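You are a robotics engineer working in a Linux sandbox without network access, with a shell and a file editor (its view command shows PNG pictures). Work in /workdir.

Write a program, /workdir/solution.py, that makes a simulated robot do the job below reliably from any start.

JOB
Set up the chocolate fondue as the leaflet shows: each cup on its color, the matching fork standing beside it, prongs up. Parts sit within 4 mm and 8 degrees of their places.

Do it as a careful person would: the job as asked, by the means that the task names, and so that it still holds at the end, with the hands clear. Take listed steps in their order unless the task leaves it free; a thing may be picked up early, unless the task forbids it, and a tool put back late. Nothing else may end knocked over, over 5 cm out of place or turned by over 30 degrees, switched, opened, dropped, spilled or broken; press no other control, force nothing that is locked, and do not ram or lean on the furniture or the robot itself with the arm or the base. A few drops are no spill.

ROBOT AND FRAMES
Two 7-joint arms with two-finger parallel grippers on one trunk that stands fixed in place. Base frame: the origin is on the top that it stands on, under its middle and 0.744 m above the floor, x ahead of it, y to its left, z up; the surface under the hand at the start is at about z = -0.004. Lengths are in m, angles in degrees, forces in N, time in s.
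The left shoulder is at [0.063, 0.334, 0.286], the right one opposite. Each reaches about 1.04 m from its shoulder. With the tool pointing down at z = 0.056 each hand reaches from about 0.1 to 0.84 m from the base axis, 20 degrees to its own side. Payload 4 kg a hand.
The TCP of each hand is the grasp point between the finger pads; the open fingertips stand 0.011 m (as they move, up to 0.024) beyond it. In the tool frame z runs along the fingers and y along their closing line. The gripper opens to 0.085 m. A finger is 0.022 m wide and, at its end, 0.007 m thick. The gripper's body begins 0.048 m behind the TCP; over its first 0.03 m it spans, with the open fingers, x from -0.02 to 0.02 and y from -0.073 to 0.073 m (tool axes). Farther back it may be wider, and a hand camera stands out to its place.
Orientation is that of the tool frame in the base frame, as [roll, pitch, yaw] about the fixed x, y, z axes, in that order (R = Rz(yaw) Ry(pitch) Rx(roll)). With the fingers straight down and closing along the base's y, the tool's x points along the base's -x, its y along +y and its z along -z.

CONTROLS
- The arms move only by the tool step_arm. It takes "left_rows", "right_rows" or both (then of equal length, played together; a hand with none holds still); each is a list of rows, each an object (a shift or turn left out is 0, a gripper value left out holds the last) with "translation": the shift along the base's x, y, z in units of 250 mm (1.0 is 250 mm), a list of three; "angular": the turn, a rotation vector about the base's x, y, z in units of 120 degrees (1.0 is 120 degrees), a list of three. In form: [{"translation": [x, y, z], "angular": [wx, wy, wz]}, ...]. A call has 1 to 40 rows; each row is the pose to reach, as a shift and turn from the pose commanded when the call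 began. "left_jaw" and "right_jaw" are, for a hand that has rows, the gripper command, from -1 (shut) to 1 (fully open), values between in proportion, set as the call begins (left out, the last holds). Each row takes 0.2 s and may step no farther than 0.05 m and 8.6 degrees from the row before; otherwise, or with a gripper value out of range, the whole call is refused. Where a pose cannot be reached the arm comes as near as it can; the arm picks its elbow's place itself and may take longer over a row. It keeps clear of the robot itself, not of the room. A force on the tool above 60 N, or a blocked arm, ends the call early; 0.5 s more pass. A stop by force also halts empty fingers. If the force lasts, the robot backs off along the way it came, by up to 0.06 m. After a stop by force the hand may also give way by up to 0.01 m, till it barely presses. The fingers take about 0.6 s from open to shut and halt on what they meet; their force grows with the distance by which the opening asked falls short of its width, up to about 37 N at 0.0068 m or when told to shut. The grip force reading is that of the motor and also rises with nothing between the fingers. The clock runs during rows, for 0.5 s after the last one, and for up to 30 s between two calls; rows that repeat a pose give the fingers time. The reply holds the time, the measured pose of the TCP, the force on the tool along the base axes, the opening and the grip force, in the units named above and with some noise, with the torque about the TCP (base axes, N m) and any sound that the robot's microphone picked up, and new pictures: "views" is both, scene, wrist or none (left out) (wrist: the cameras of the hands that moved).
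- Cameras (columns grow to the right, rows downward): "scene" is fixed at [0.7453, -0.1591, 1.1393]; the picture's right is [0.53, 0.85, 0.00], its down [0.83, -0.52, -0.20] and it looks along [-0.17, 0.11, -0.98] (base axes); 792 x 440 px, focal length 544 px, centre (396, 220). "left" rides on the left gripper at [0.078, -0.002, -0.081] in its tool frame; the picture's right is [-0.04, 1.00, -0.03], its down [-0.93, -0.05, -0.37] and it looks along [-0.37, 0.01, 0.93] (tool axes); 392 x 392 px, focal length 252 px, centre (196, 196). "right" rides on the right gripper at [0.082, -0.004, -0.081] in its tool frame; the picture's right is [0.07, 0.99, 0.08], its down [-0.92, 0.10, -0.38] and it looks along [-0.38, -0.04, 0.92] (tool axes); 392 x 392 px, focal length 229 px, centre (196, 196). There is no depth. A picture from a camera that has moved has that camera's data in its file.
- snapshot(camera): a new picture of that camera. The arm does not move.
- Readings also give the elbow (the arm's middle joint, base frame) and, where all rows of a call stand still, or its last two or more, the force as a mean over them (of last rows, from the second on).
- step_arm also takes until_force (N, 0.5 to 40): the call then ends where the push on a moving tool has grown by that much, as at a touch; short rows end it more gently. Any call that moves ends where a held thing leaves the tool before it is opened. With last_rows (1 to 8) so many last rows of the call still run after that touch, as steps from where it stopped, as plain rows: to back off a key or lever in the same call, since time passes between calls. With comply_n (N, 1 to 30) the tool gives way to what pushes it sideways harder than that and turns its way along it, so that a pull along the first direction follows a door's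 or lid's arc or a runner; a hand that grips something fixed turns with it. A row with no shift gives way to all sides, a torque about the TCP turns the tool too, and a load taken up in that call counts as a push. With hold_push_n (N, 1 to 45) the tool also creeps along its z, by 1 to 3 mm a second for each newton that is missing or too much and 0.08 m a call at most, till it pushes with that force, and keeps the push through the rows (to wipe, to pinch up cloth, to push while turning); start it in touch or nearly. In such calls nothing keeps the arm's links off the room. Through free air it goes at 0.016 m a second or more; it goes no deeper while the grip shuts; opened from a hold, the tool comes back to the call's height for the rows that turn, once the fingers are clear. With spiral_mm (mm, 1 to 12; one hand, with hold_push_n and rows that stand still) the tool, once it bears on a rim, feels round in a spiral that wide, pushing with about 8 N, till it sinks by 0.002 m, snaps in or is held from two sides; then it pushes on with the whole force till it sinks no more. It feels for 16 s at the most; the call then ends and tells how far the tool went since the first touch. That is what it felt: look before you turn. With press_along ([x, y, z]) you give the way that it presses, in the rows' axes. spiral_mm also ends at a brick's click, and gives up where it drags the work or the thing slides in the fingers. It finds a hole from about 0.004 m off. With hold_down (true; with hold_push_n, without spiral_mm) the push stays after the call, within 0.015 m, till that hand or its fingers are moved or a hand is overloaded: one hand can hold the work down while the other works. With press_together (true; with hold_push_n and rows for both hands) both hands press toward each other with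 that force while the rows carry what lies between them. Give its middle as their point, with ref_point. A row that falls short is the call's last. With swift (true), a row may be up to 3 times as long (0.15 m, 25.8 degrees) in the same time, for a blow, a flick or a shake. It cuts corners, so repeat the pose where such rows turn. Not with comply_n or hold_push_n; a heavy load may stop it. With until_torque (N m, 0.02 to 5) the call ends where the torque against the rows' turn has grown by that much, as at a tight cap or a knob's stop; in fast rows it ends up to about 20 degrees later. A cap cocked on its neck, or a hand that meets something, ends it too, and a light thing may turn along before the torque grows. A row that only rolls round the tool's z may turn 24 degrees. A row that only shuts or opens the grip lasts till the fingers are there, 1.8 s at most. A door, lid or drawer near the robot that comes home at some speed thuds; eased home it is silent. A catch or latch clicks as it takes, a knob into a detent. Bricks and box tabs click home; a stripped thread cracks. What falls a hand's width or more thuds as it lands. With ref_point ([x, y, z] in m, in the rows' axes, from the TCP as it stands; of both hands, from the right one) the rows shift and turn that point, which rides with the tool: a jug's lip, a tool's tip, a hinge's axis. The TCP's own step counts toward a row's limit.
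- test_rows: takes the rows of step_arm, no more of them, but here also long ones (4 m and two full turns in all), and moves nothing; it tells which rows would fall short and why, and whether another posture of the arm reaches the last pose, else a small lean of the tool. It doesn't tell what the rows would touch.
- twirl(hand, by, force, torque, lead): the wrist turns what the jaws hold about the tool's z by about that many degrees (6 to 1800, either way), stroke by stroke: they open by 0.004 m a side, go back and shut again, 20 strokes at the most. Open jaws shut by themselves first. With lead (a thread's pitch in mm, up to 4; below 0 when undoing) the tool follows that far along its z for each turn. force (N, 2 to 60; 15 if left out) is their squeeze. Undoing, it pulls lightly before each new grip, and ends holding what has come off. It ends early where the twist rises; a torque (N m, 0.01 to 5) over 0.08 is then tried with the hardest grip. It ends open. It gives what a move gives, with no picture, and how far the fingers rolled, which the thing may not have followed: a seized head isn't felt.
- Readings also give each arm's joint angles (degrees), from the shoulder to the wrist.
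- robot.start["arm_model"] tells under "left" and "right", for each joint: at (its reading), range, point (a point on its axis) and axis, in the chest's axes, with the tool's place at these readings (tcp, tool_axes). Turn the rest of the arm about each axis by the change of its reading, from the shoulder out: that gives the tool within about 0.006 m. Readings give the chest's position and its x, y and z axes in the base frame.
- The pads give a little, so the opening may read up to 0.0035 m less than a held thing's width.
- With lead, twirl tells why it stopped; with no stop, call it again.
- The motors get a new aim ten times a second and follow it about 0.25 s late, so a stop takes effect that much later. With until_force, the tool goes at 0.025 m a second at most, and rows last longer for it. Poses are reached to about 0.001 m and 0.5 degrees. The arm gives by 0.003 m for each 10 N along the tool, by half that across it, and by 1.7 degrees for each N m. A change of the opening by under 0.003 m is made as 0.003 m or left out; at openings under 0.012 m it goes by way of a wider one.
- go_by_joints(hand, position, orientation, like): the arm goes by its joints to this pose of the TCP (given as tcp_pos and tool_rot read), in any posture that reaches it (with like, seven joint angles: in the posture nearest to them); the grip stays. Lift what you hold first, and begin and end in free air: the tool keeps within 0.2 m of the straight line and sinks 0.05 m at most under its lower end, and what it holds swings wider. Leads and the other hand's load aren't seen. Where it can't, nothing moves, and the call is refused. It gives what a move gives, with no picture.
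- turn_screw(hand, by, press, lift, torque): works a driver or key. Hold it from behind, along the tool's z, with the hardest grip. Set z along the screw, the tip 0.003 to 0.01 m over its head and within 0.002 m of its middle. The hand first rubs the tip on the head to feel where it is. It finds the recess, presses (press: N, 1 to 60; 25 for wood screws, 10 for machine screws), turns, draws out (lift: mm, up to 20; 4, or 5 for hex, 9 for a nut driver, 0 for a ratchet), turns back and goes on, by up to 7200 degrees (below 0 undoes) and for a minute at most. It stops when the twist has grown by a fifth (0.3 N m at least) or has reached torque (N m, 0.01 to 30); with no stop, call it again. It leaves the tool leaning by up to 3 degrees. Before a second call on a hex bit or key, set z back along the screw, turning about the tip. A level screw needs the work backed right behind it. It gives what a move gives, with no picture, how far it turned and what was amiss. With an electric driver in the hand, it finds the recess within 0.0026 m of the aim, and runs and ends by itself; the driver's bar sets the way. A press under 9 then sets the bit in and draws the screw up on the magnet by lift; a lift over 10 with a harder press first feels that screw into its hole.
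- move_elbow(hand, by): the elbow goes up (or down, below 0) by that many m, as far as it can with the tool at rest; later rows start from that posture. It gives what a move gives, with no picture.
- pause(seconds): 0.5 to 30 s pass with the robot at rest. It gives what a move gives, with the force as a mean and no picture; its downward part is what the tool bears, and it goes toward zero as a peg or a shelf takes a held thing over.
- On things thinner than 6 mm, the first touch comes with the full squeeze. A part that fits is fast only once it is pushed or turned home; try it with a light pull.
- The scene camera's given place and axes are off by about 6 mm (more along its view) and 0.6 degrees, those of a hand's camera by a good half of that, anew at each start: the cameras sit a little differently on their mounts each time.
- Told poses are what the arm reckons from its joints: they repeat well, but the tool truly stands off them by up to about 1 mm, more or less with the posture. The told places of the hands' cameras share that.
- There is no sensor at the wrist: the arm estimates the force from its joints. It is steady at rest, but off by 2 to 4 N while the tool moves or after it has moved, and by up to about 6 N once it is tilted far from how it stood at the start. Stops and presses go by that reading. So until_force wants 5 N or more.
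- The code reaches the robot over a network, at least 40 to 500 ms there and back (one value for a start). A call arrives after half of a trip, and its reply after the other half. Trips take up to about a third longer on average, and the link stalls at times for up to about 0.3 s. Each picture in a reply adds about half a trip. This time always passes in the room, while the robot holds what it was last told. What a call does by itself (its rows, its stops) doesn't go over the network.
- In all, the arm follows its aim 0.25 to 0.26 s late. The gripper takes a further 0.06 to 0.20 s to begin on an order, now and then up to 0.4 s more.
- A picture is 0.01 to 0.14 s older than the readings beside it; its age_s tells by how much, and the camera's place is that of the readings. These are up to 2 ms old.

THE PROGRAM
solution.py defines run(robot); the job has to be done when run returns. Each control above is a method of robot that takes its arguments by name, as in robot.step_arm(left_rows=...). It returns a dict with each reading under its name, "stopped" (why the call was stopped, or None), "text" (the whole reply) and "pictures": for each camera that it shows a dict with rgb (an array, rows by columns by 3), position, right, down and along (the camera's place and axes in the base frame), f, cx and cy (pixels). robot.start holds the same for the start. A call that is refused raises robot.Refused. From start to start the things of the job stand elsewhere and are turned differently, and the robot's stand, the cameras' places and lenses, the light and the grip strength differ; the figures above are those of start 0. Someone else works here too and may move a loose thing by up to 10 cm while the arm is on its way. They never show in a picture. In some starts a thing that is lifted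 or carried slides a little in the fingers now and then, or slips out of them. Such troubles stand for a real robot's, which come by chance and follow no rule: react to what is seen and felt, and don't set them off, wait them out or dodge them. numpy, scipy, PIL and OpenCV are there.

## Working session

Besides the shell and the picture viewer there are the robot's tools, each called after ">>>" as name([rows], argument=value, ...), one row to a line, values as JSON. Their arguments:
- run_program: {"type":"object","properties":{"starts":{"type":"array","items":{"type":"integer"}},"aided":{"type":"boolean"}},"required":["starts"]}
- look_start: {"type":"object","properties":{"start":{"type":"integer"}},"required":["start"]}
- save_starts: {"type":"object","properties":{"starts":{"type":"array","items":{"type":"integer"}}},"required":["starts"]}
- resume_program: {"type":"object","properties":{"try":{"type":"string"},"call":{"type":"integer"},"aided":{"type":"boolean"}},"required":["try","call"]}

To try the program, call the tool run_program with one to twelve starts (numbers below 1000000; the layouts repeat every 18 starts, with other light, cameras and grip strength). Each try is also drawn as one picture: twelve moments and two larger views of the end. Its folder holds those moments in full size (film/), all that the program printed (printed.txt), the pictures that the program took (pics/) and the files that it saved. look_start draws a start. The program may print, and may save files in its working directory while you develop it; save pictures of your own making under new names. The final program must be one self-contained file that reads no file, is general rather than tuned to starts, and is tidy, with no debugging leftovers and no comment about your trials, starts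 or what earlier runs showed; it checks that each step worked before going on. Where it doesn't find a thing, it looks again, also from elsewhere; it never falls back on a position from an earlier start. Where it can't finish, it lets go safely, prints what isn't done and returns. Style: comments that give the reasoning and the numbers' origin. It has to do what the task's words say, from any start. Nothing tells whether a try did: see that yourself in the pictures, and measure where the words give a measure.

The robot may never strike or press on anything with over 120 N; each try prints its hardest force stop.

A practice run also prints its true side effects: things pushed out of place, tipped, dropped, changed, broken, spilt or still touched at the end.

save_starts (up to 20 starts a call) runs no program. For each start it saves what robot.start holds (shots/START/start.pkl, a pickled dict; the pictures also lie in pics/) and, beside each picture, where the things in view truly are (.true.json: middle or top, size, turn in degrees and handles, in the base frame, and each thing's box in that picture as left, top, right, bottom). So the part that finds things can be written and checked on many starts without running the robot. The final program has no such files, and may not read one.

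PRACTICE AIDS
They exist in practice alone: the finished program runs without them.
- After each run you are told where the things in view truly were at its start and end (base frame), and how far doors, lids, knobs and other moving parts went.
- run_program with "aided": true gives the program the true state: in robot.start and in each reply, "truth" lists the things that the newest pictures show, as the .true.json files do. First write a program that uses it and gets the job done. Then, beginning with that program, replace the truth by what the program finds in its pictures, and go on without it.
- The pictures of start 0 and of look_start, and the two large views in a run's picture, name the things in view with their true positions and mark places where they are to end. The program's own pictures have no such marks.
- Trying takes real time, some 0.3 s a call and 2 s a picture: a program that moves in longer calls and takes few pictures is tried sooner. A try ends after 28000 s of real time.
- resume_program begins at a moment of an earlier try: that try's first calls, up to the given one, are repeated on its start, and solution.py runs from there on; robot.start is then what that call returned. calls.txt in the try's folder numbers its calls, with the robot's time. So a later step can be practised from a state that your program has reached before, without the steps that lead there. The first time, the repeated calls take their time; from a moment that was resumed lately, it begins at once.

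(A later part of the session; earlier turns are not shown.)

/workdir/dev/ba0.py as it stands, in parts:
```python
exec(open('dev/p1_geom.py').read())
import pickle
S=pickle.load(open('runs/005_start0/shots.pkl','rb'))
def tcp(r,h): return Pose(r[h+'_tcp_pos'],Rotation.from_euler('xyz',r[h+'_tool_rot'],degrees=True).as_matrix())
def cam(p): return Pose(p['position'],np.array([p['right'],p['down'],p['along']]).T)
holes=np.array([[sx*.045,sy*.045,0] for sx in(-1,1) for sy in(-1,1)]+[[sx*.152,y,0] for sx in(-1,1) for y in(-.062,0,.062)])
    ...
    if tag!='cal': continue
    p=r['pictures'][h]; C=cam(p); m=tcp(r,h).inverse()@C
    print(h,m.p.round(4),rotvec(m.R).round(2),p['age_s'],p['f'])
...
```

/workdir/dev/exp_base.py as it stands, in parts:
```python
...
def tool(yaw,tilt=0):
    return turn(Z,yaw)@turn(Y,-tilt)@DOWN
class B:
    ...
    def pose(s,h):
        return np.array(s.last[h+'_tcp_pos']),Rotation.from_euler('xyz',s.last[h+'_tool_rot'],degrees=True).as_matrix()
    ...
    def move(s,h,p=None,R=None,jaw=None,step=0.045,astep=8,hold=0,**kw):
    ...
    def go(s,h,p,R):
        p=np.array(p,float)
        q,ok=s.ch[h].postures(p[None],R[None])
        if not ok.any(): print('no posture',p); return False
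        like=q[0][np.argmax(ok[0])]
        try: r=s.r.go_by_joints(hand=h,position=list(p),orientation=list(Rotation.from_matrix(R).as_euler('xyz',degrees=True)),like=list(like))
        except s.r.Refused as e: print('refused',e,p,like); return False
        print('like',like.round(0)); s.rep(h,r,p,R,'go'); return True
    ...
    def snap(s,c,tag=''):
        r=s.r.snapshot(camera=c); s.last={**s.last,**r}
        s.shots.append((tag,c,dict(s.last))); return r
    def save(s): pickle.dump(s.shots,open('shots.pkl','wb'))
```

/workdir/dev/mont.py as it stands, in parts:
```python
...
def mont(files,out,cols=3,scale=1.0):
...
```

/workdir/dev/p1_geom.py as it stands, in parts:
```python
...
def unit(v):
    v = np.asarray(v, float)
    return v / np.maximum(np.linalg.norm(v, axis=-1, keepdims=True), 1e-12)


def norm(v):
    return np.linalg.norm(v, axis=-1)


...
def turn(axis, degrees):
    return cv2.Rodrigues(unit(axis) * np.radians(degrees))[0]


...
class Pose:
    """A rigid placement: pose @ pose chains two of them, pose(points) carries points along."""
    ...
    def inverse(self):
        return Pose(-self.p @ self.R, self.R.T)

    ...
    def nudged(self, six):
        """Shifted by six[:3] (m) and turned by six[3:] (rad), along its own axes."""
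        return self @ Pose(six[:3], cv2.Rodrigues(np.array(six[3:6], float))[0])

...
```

View /tmp/m.png

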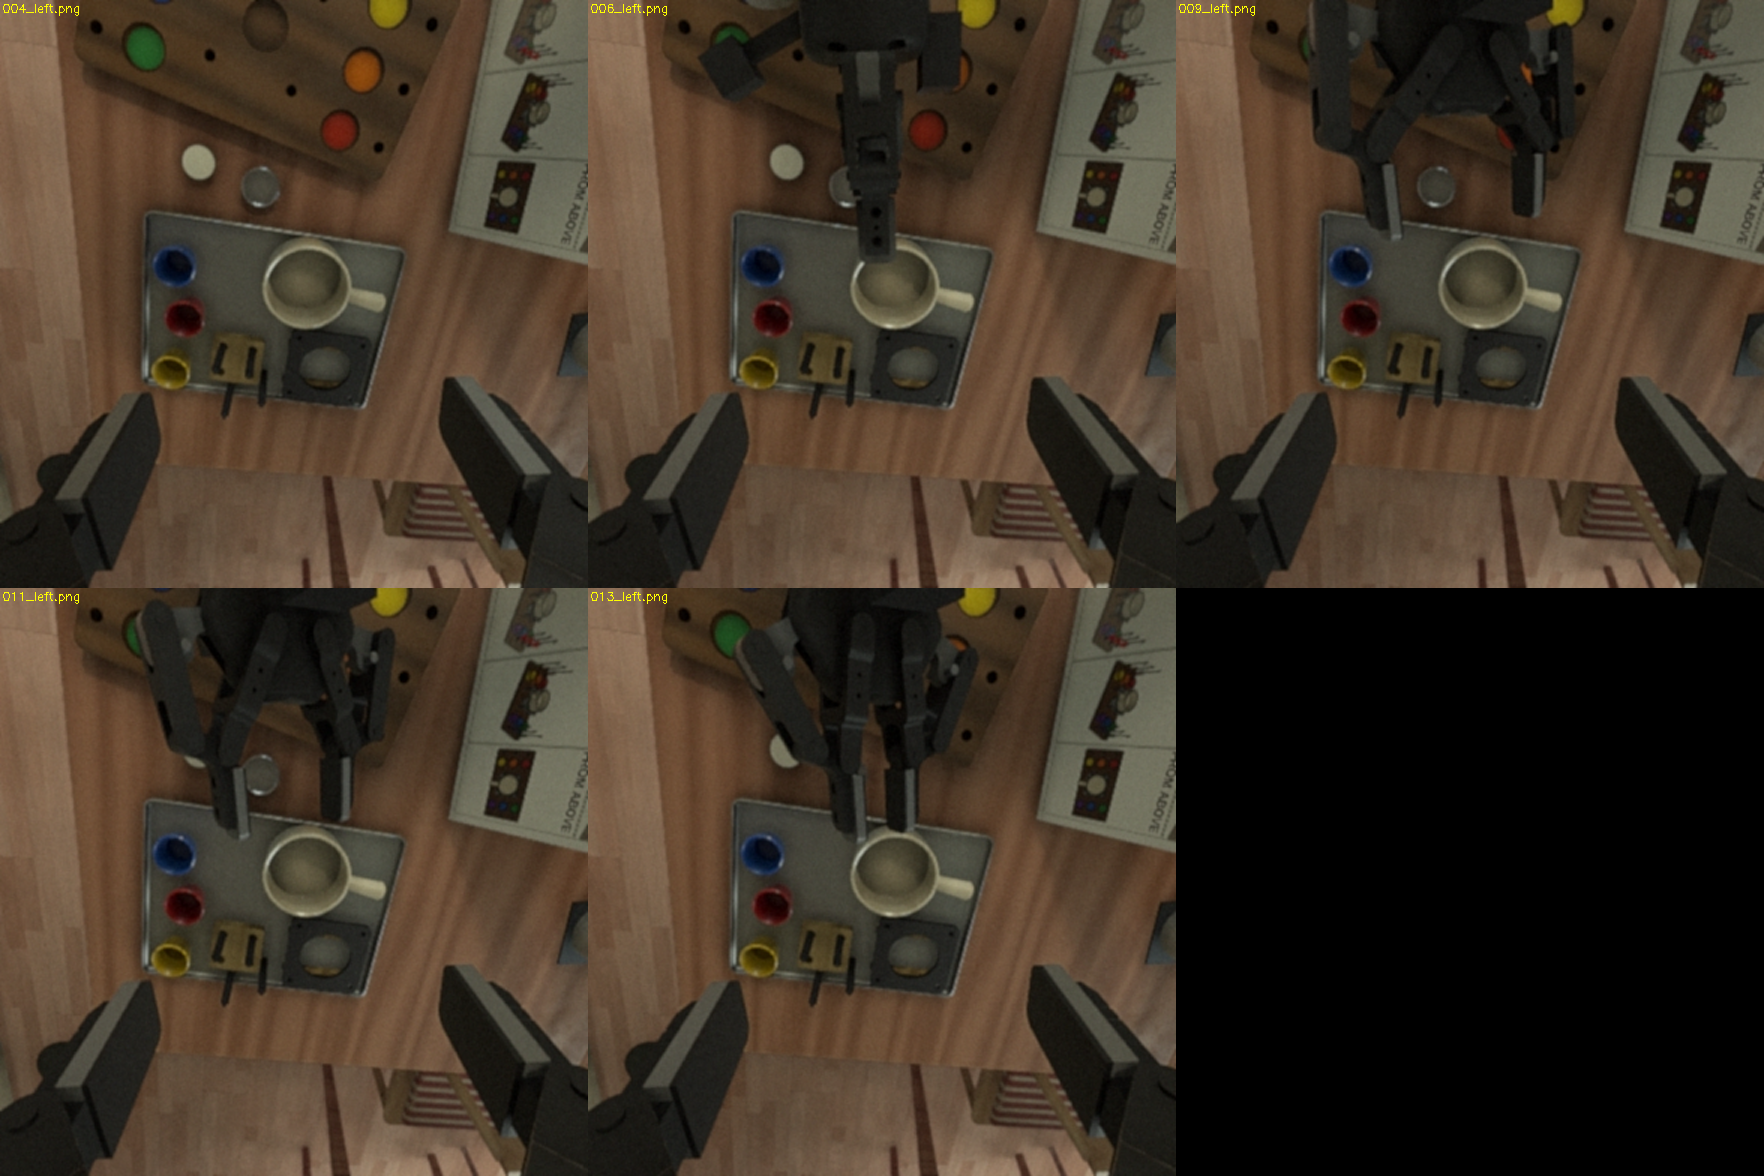

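View /tmp/m2.png

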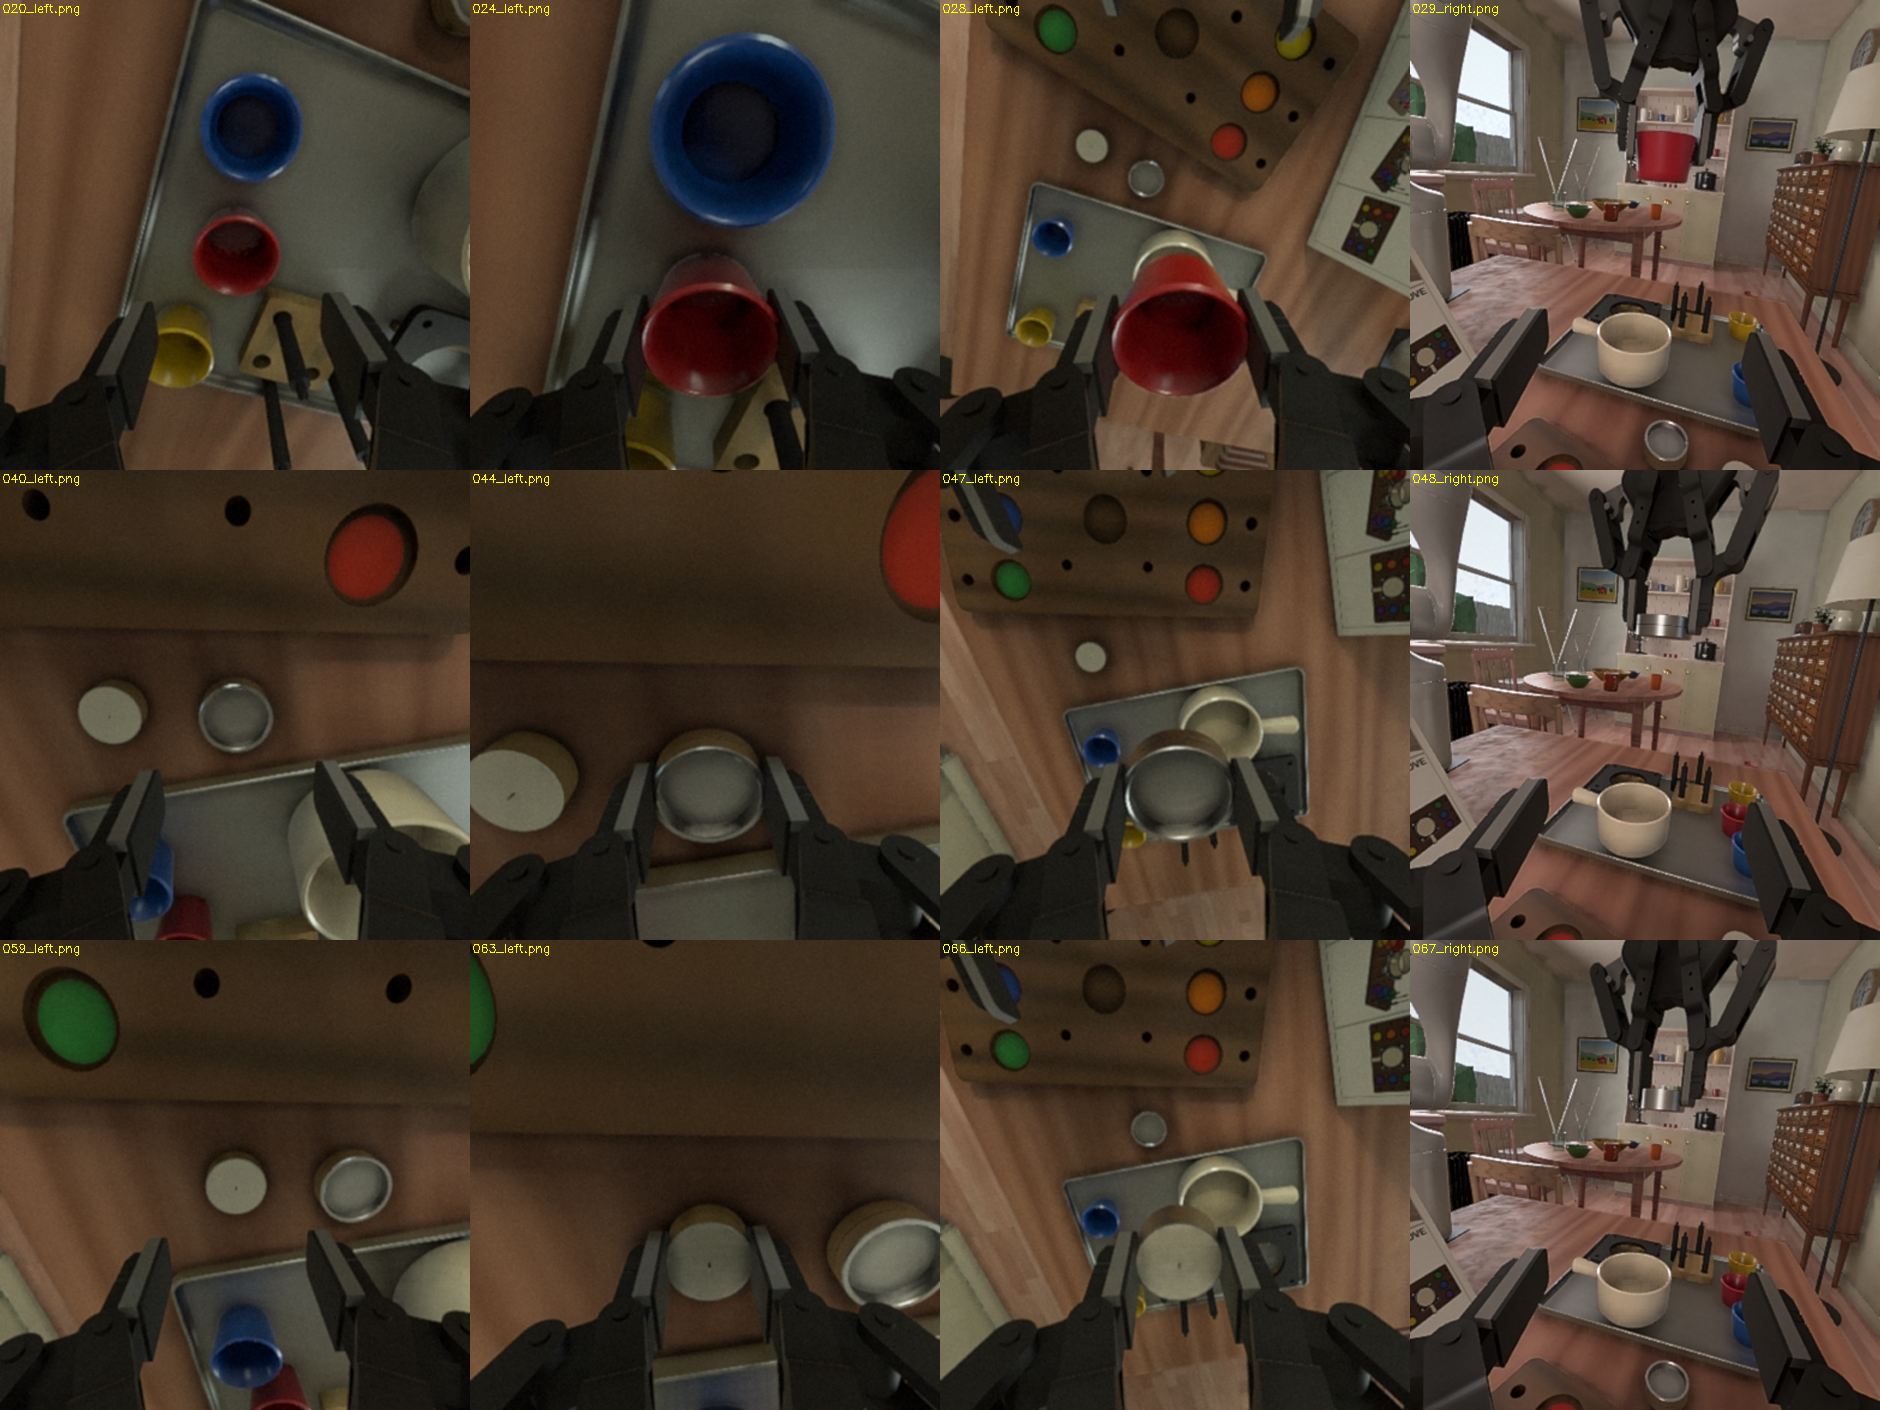

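View /tmp/m3.png

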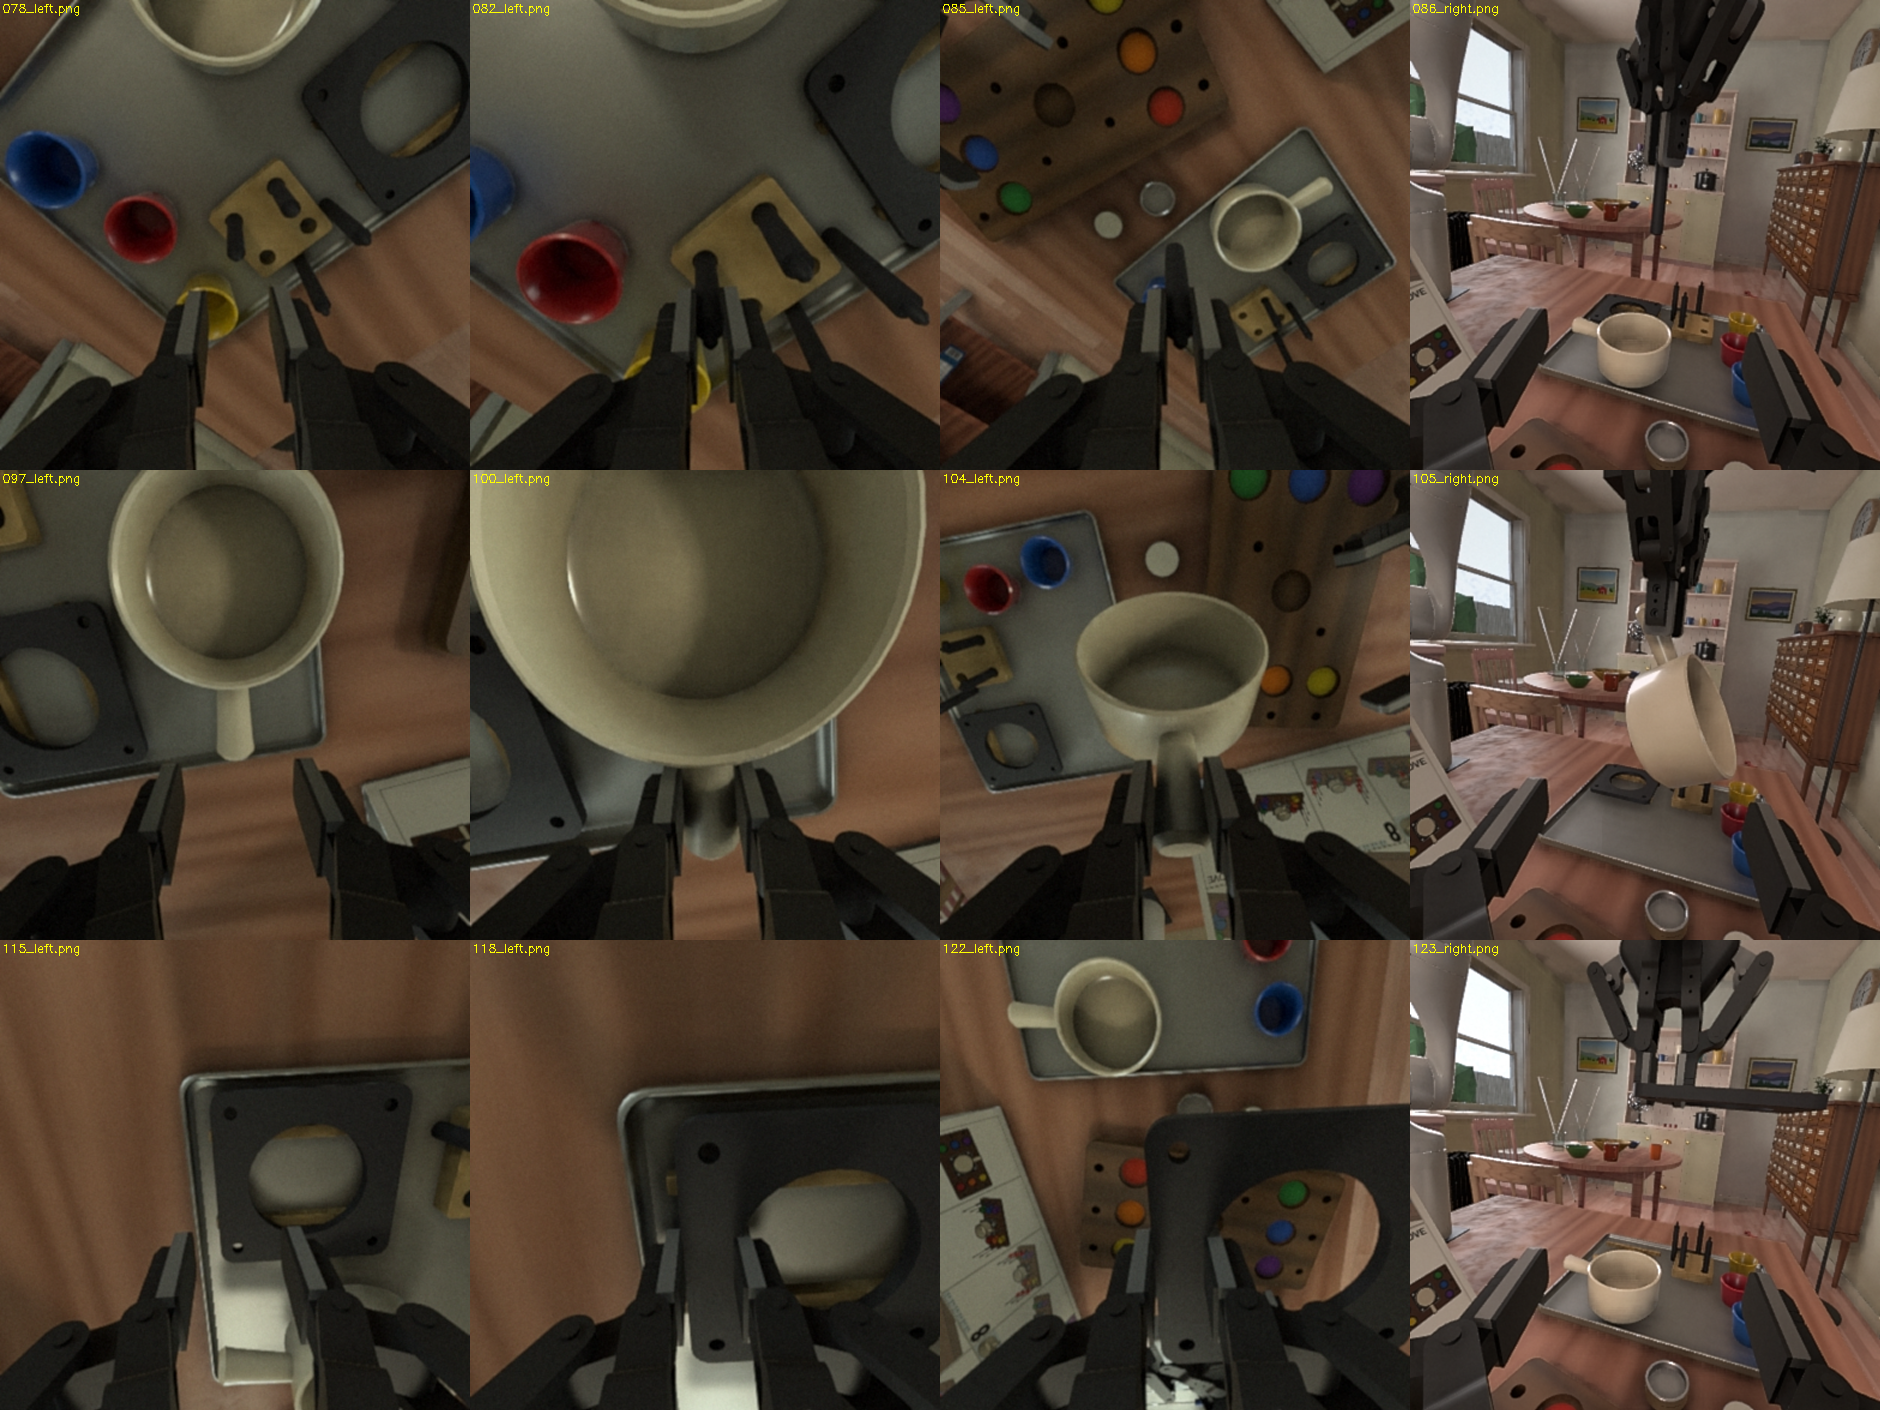

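```bash
cd /workdir; cat > dev/meas.py <<'E'
exec(open('dev/p1_geom.py').read())
import pickle,sys
sys.path.insert(0,'dev'); from mont import mont
CAL={'left':np.r_[np.array([0.26,3.64,0.97])/1e3,np.radians([0.23,-0.24,0.22])],'right':np.r_[np.array([6.21,-2.12,-.98])/1e3,np.radians([0.03,-0.1,-.01])]}
def tcp(r,h): return Pose(r[h+'_tcp_pos'],Rotation.from_euler('xyz',r[h+'_tool_rot'],degrees=True).as_matrix())
def cam(r,h):
    p=r['pictures'][h]
    return Pose(p['position'],np.array([p['right'],p['down'],p['along']]).T).nudged(CAL[h])
def rect(r,h,c,ex,ey,half,n=640,gamma=.7,grid=10):
    p=r['pictures'][h]; C=cam(r,h)
    a=np.linspace(-half,half,n)
    P=np.array(c)+a[None,:,None]*ex-a[:,None,None]*ey
    q=C.inverse()(P); uv=(q[...,:2]/q[...,2:]*p['f']+195.5).astype(np.float32)
    im=cv2.remap(p['rgb'],uv[...,0],uv[...,1],cv2.INTER_CUBIC)
    im=((im/255.)**gamma*255).astype(np.uint8)[...,::-1].copy()
    o=im.copy()
    m=int(half*1000/grid)
    for k in range(-m,m+1):
        t=int(round((k*grid/1000+half)/(2*half)*(n-1)))
        cv2.line(o,(t,0),(t,n),(0,255,255),1); cv2.line(o,(0,t),(n,t),(0,255,255),1)
        cv2.putText(im,str(k*grid),(t+2,n-4),0,.4,(255,255,0)); cv2.putText(im,str(-k*grid),(2,t-2),0,.4,(255,255,0))
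    return cv2.addWeighted(im,.8,o,.2,0)
def side(r,h,c,half,**k):
    d=np.array(c)-cam(r,h).p; return rect(r,h,c,unit(np.cross(d,Z)),Z,half,**k)
E
cat > /tmp/a.py <<'E'
exec(open('dev/meas.py').read())
S={t:r for t,h,r in pickle.load(open('runs/006_start0/shots.pkl','rb'))}
ims=[side(S['cup_side'],'right',[.4995,.09,.264+.02],.04),side(S['holder_side'],'right',[.4995,.09,.274],.04),side(S['tea_side'],'right',[.4995,.09,.272],.04),side(S['post_side'],'right',[.4995,.09,.261],.05),
side(S['pot_side'],'right',[.509,.087,.228],.09),side(S['cup_side'],'right',[.57,.33,.04],.08)]
mont(ims,'/tmp/m.png',3,1)
S5=pickle.load(open('runs/005_start0/shots.pkl','rb'));S2=pickle.load(open('runs/002_start0/shots.pkl','rb'))
def top(r,h,c,yaw,half): R=turn(Z,yaw); return rect(r,h,c,R[:,0],R[:,1],half)
T=tcp(S['grip_side'],'right')
T2=tcp(S['grip'],'right')
ims=[top(S['rest_hover'],'left',[.461,.339,.015],-12,.07),top(S['pot_hover'],'left',[.4822,.2013,.058],-19,.1),top(S2[-1][2],'right',[.404,-.41,.006],-13,.1),top(S2[-4][2],'left',[.511-.08*.915,-.0625+.08*.4,.0187],-23.7,.11),
rect(S['grip_side'],'left',T([0,0,-.05]),T.R[:,0],-T.R[:,2],.1),rect(S['rest_side'],'right',tcp(S['rest_side'],'left')([0,0,-.03]),tcp(S['rest_side'],'left').R[:,1],Z,.08)]
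mont(ims,'/tmp/m2.png',3,1)
E
python3 /tmp/a.py
```

```text
(no output)
```

View /tmp/m.png

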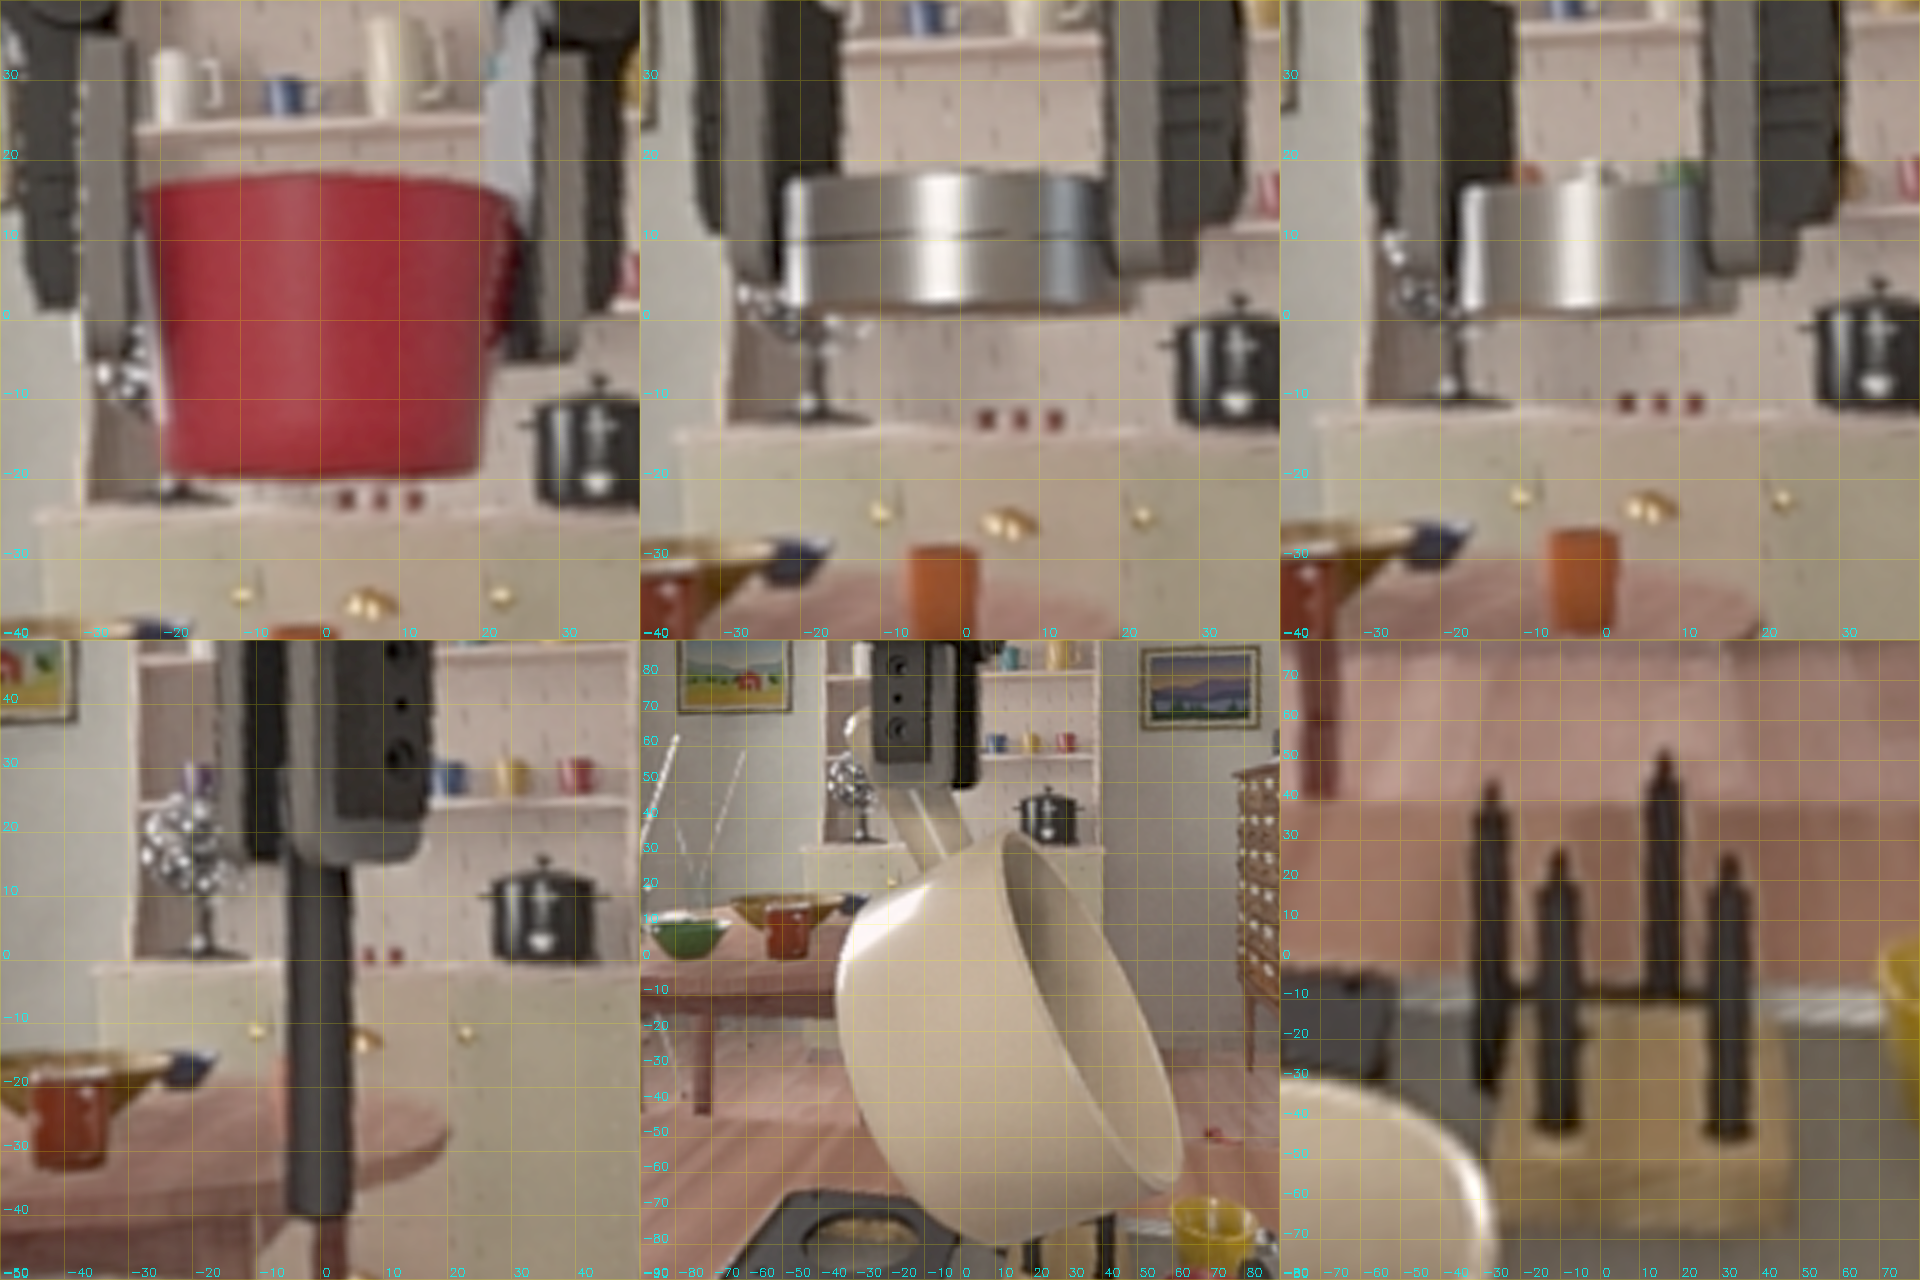

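View /tmp/m2.png

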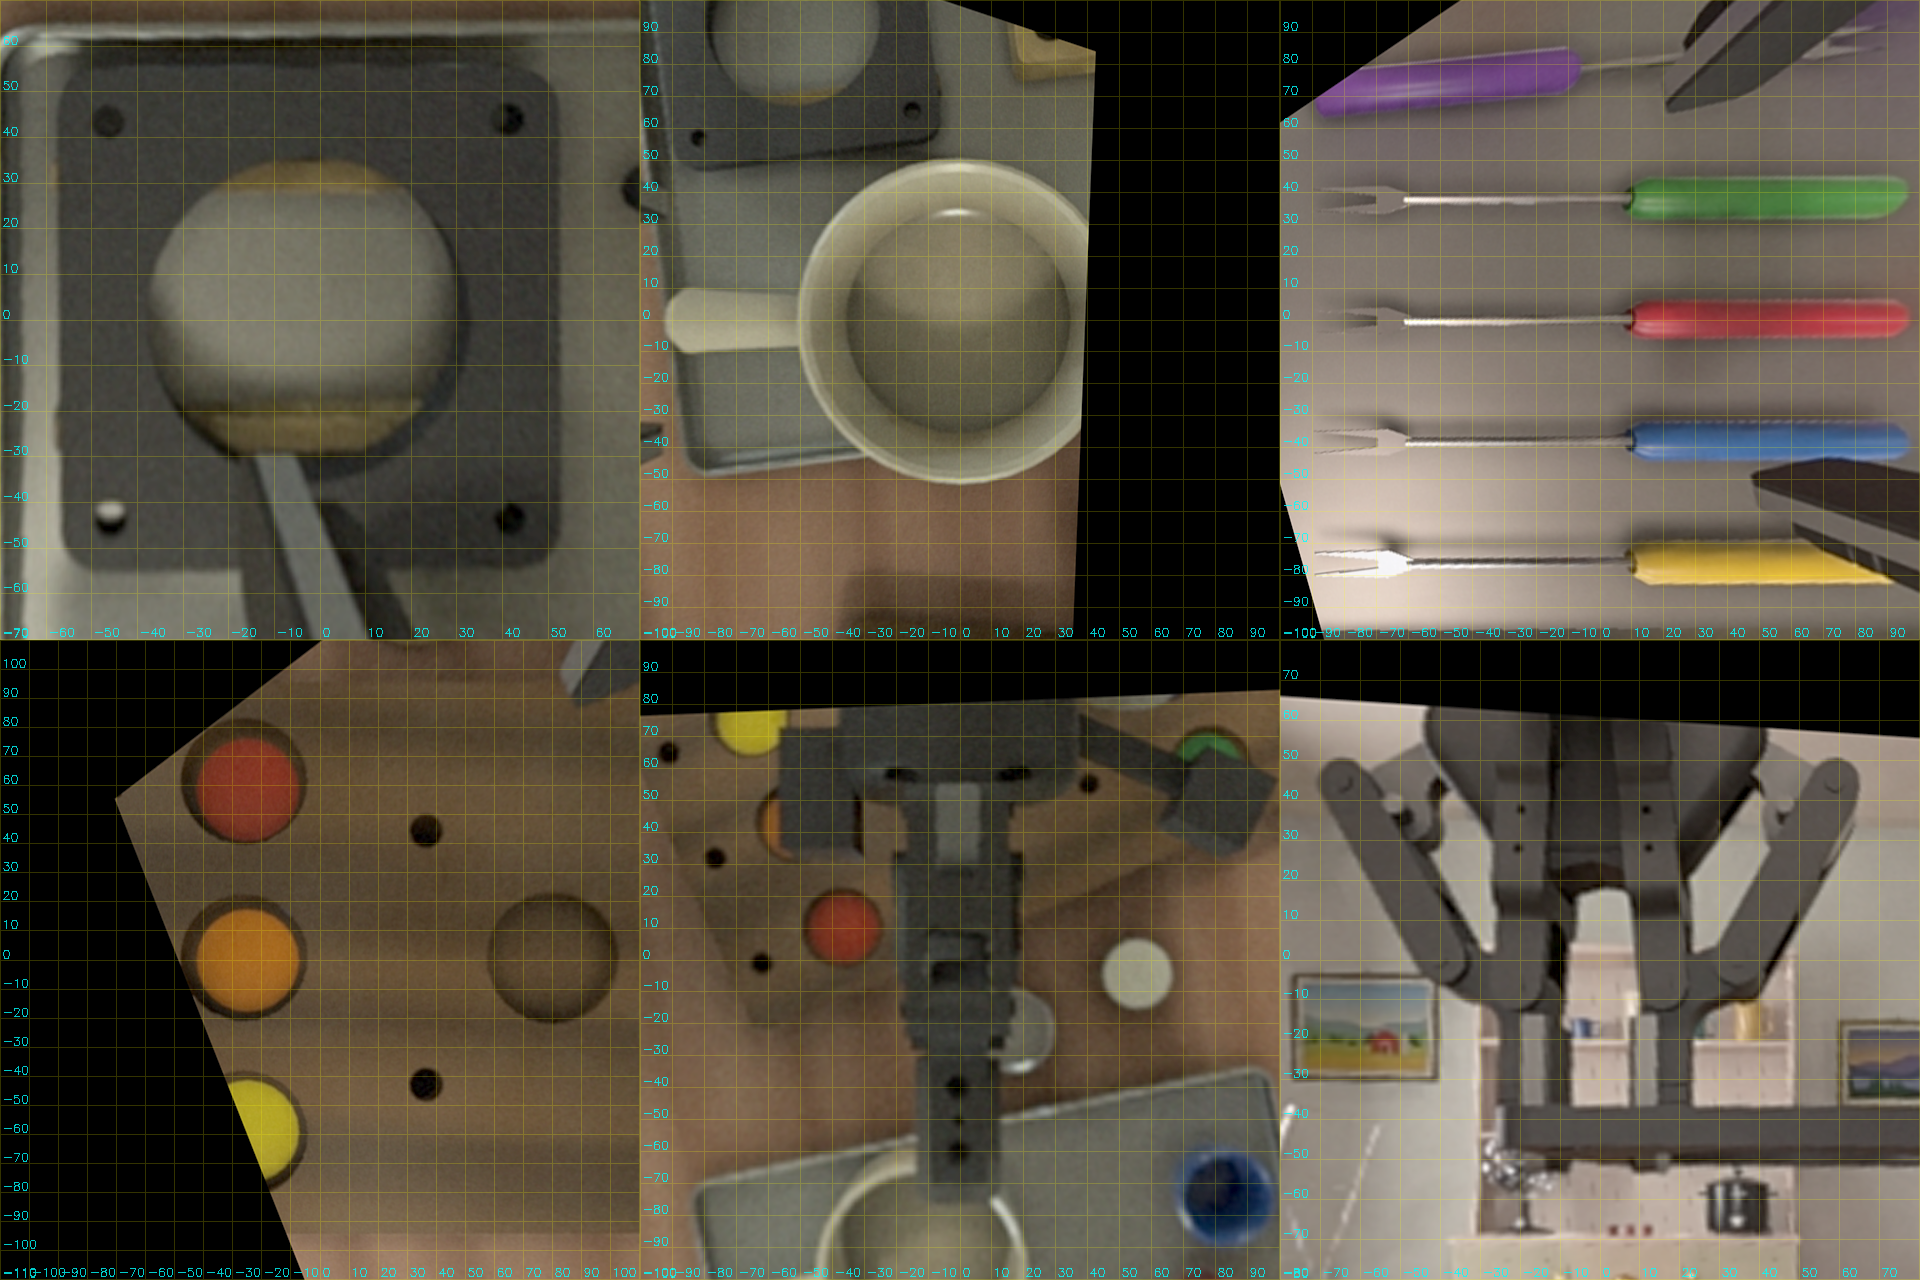

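```bash
cd /workdir
cat dev/p1_geom.py dev/p2_kin.py dev/exp_base.py > solution.py; cat >> solution.py <<'E'
def run(robot):
    b=B(robot)
    b.go('right',[0.35,-0.55,0.3],tool(260))
    BD=Pose([0.5112,-0.0621,0.0187],turn(Z,-23.67))
    def pick(name,p,yaw,op):
        p=np.array(p)
        b.go('left',p+[0,0,0.13],tool(yaw))
        b.move('left',p+[0,0,0.05],jaw=op)
        b.move('left',p,step=0.02)
        r=b.move('left',jaw=0.0)
        b.move('left',p+[0,0,0.13],step=0.03)
    def fine(p,R):
        for i in range(4):
            b.move('left',p,R)
            if norm((b.pose('left')[0]-p)[:2])<0.00015: break
    pick('post',[0.596,0.295,0.076],40,0.025)
    h=BD([-.0437,.0437,0.076])
    b.go('left',h+[0,0,.12],tool(40))
    b.move('left',h+[0,0,.005]); b.snap('left','post_over')
    for d in ([0,0],[.7,0],[-.7,0],[0,.7],[0,-.7],[1.4,0],[-1.4,0],[0,1.4],[0,-1.4]):
        print('--- offset',d); o=np.append(d,0)/1000
        fine(h+o+[0,0,.003],tool(40))
        b.move('left',h+o-[0,0,.022],step=0.002,until_force=6)
        b.move('left',b.pose('left')[0]*[1,1,0]+[0,0,h[2]+.006])
    print('--- spiral')
    fine(h+[.002,0,.002],tool(40))
    r=b.move('left',hold=3,hold_push_n=8,spiral_mm=4); print(r['text'][-500:])
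    r=b.snap('left','post_in'); print([t for t in r['truth'] if t['name'] in('stand post','fondue board')])
    b.move('left',jaw=.025); b.move('left',h+[0,0,.12])
    print('--- holder')
    pick('holder',[0.53,0.091,0.025],70,0.06)
    h=BD([0,0,0.029])
    b.go('left',h+[0,0,.12],tool(70))
    b.move('left',h+[0,0,.005]); b.snap('left','holder_over')
    for d in ([.7,0],[-.7,0],[0,.7],[0,-.7],[1.4,0],[-1.4,0],[0,1.4],[0,-1.4],[0,0]):
        print('--- offset',d); o=np.append(d,0)/1000
        fine(h+o+[0,0,.003],tool(70))
        b.move('left',h+o-[0,0,.012],step=0.002,until_force=6)
        b.move('left',b.pose('left')[0]*[1,1,0]+[0,0,h[2]+.006])
    fine(h+[.002,0,.002],tool(70))
    r=b.move('left',hold=3,hold_push_n=8,spiral_mm=4); print(r['text'][-500:])
    b.move('left',jaw=.055); b.move('left',h+[0,0,.12])
    r=b.snap('left','holder_in'); print([t for t in r['truth'] if t['name'] in('candle holder','fondue board')])
    print('--- pot')
    c=np.array([.4822,.2013,0.056])
    pick('pot',c+turn(Z,-109)@[.0485,0,0],161,0.03)
    r=b.snap('left','pot_held'); print([t for t in r['truth'] if t['name'] in('fondue pot',)])
    b.save()
E
```

```text
(no output)
```

>>> run_program(starts=[0], aided=true)

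```text
start 0: the program ran to its end; ended at 193 s after 144 calls; force stops 0; side effects: fd pot is still touched; picture: runs/007_start0/film.png
truly, at the start (base frame, m): fondue board middle [0.512, -0.063, 0.007], turned -24.0 degrees; candle holder middle [0.53, 0.091, 0.004], turned 85.0 degrees; tea light middle [0.597, 0.061, 0.004], turned 54.0 degrees; stand post middle [0.596, 0.295, 0.04], turned 171.0 degrees; stand post middle [0.557, 0.303, 0.04], turned 159.0 degrees; stand post middle [0.593, 0.361, 0.04], turned -64.0 degrees; stand post middle [0.545, 0.347, 0.04], turned -121.0 degrees; pot rest middle [0.459, 0.339, 0.011], turned -102.0 degrees; fondue pot middle [0.46, 0.209, 0.029], turned -109.0 degrees; red dipping cup middle [0.636, 0.243, 0.017], turned 45.0 degrees; red fondue fork middle [0.404, -0.41, 0.006], turned -103.0 degrees; orange dipping cup middle [0.566, -0.438, 0.017], turned -83.0 degrees; orange fondue fork middle [0.433, -0.292, 0.006], turned 71.0 degrees; yellow dipping cup middle [0.665, 0.319, 0.017], turned 39.0 degrees; yellow fondue fork middle [0.387, -0.484, 0.006], turned -103.0 degrees; green dipping cup middle [0.555, -0.515, 0.017], turned 15.0 degrees
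truly, at the end (base frame, m): fondue board middle [0.511, -0.061, 0.007], turned -23.0 degrees; candle holder middle [0.511, -0.06, 0.021], turned 83.0 degrees; tea light middle [0.597, 0.061, 0.004], turned 54.0 degrees; stand post middle [0.487, -0.003, 0.044], turned 168.0 degrees; stand post middle [0.557, 0.303, 0.04], turned 159.0 degrees; stand post middle [0.593, 0.361, 0.04], turned -64.0 degrees; stand post middle [0.545, 0.347, 0.04], turned -121.0 degrees; pot rest middle [0.459, 0.339, 0.011], turned -102.0 degrees; fondue pot middle [0.459, 0.206, 0.157], turned -110.0 degrees; red dipping cup middle [0.636, 0.243, 0.017], turned 45.0 degrees; red fondue fork middle [0.404, -0.41, 0.006], turned -103.0 degrees; orange dipping cup middle [0.566, -0.438, 0.017], turned -83.0 degrees; orange fondue fork middle [0.433, -0.292, 0.006], turned 71.0 degrees; yellow dipping cup middle [0.665, 0.319, 0.017], turned 39.0 degrees; yellow fondue fork middle [0.387, -0.484, 0.006], turned -103.0 degrees; green dipping cup middle [0.555, -0.515, 0.017], turned 15.0 degrees
6 -1.5 ] stopped in row 4 (left hand): it sank and bears again, or is held from two sides; the commanded pose is now the measured one [-0.3, 0.2, 0.7] 0.0429 37.5 [38.6, 54.5, -4.1, 70.4, 4.0, 55.9, 68.3] 179.8 {'the left tool went since the first touch': [-0.0026, 0.0042, -0.0056], 'stopped in row 4 (left hand)': 'it sank and bears again, or is held from two sides; the commanded pose is now the measured one'}
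_opening: 0.0853
right_grip_force: 0.1
right_joint angles: [-38.4, 8.7, -1.2, 98.3, 0.2, 73.0, 117.2]
right_elbow: [0.1069, -0.374, 0.7019]
left joints allow a turn about the tool's z of: [130.0, -280.0]
the left tool went since the first touch: [-0.0026, 0.0042, -0.0056]
chest position: [-0.0001, 0.0, 0.2861]
chest axes: [[1.0, 0.0, 0.0], [0.0, 1.0, 0.0], [0.0, 0.0, 1.0]]
stopped in row 4 (left hand): it sank and bears again, or is held from two sides; the commanded pose is now the measured one
left move [ 0.5112 -0.0594  0.0422] err [ 0.1  0.  -0.1] [0. 0. 0.] None [0.3, 0.1, -0.1] 0.0556 0.0 [38.7, 54.5, -4.1, 70.4, 4.0, 55.9, 68.3] 181.0 {}
left move [ 0.5112 -0.0621  0.1677] err [-0.2  0.5  0.6] [-0.04 -0.09 -0.  ] None [0.9, -2.1, -0.3] 0.0556 0.1 [38.4, 46.2, -5.3, 62.5, 4.0, 72.1, 68.3] 182.3 {}
[{'name': 'fondue board', 'centre': [0.511, -0.061, 0.007], 'size': [0.342, 0.19, 0.023], 'yaw': -23.0, 'tilt': 0, 'foot_top_z': [-0.004, 0.019]}, {'name': 'candle holder', 'centre': [0.511, -0.06, 0.021], 'size': [0.044, 0.044, 0.016], 'yaw': 83.0, 'tilt': 0, 'foot_top_z': [0.013, 0.029]}]
--- pot
like [23. 25.  0. 98. -0. 57. -4.]
left go [0.4664 0.1554 0.186 ] err [ 0.1  0.2 -0.3] [-0.09  0.03 -0.  ] None [0.7, -0.3, 0.1] 0.0556 0.0 [22.6, 25.1, -0.5, 98.0, 0.1, 56.9, -4.2] 187.0 {}
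left move [0.4664 0.1554 0.106 ] err [-0.3  0.6 -0. ] [ 0.03  0.09 -0.1 ] None [0.0, -0.3, 1.7] 0.0296 0.2 [22.6, 32.2, -0.5, 103.9, 0.3, 44.0, -4.2] 188.1 {}
left move [0.4664 0.1554 0.056 ] err [ 0.5 -0.7  0.1] [-0.03 -0.09 -0.  ] None [0.2, -0.5, 0.5] 0.0296 0.2 [22.8, 37.7, -0.5, 106.1, 0.4, 36.3, -4.4] 189.3 {}
left move [0.4669 0.1547 0.0561] err [0.  0.2 0.7] [ 0.38 -0.13  0.  ] None [0.3, 0.0, 2.2] 0.0068 36.2 [23.2, 37.6, -0.1, 106.1, 0.7, 36.4, -4.8] 190.6 {}
left move [0.4664 0.1554 0.186 ] err [-0.3 -0.4  0.1] [-0.57  0.2   0.  ] None [-0.3, -0.6, -1.3] 0.0068 37.4 [22.3, 25.1, -1.0, 97.9, 0.2, 56.9, -4.2] 192.4 {}
[{'name': 'fondue pot', 'centre': [0.459, 0.206, 0.158], 'size': [0.101, 0.148, 0.059], 'yaw': -110.0, 'tilt': 2, 'foot_top_z': [0.126, 0.189]}]
```

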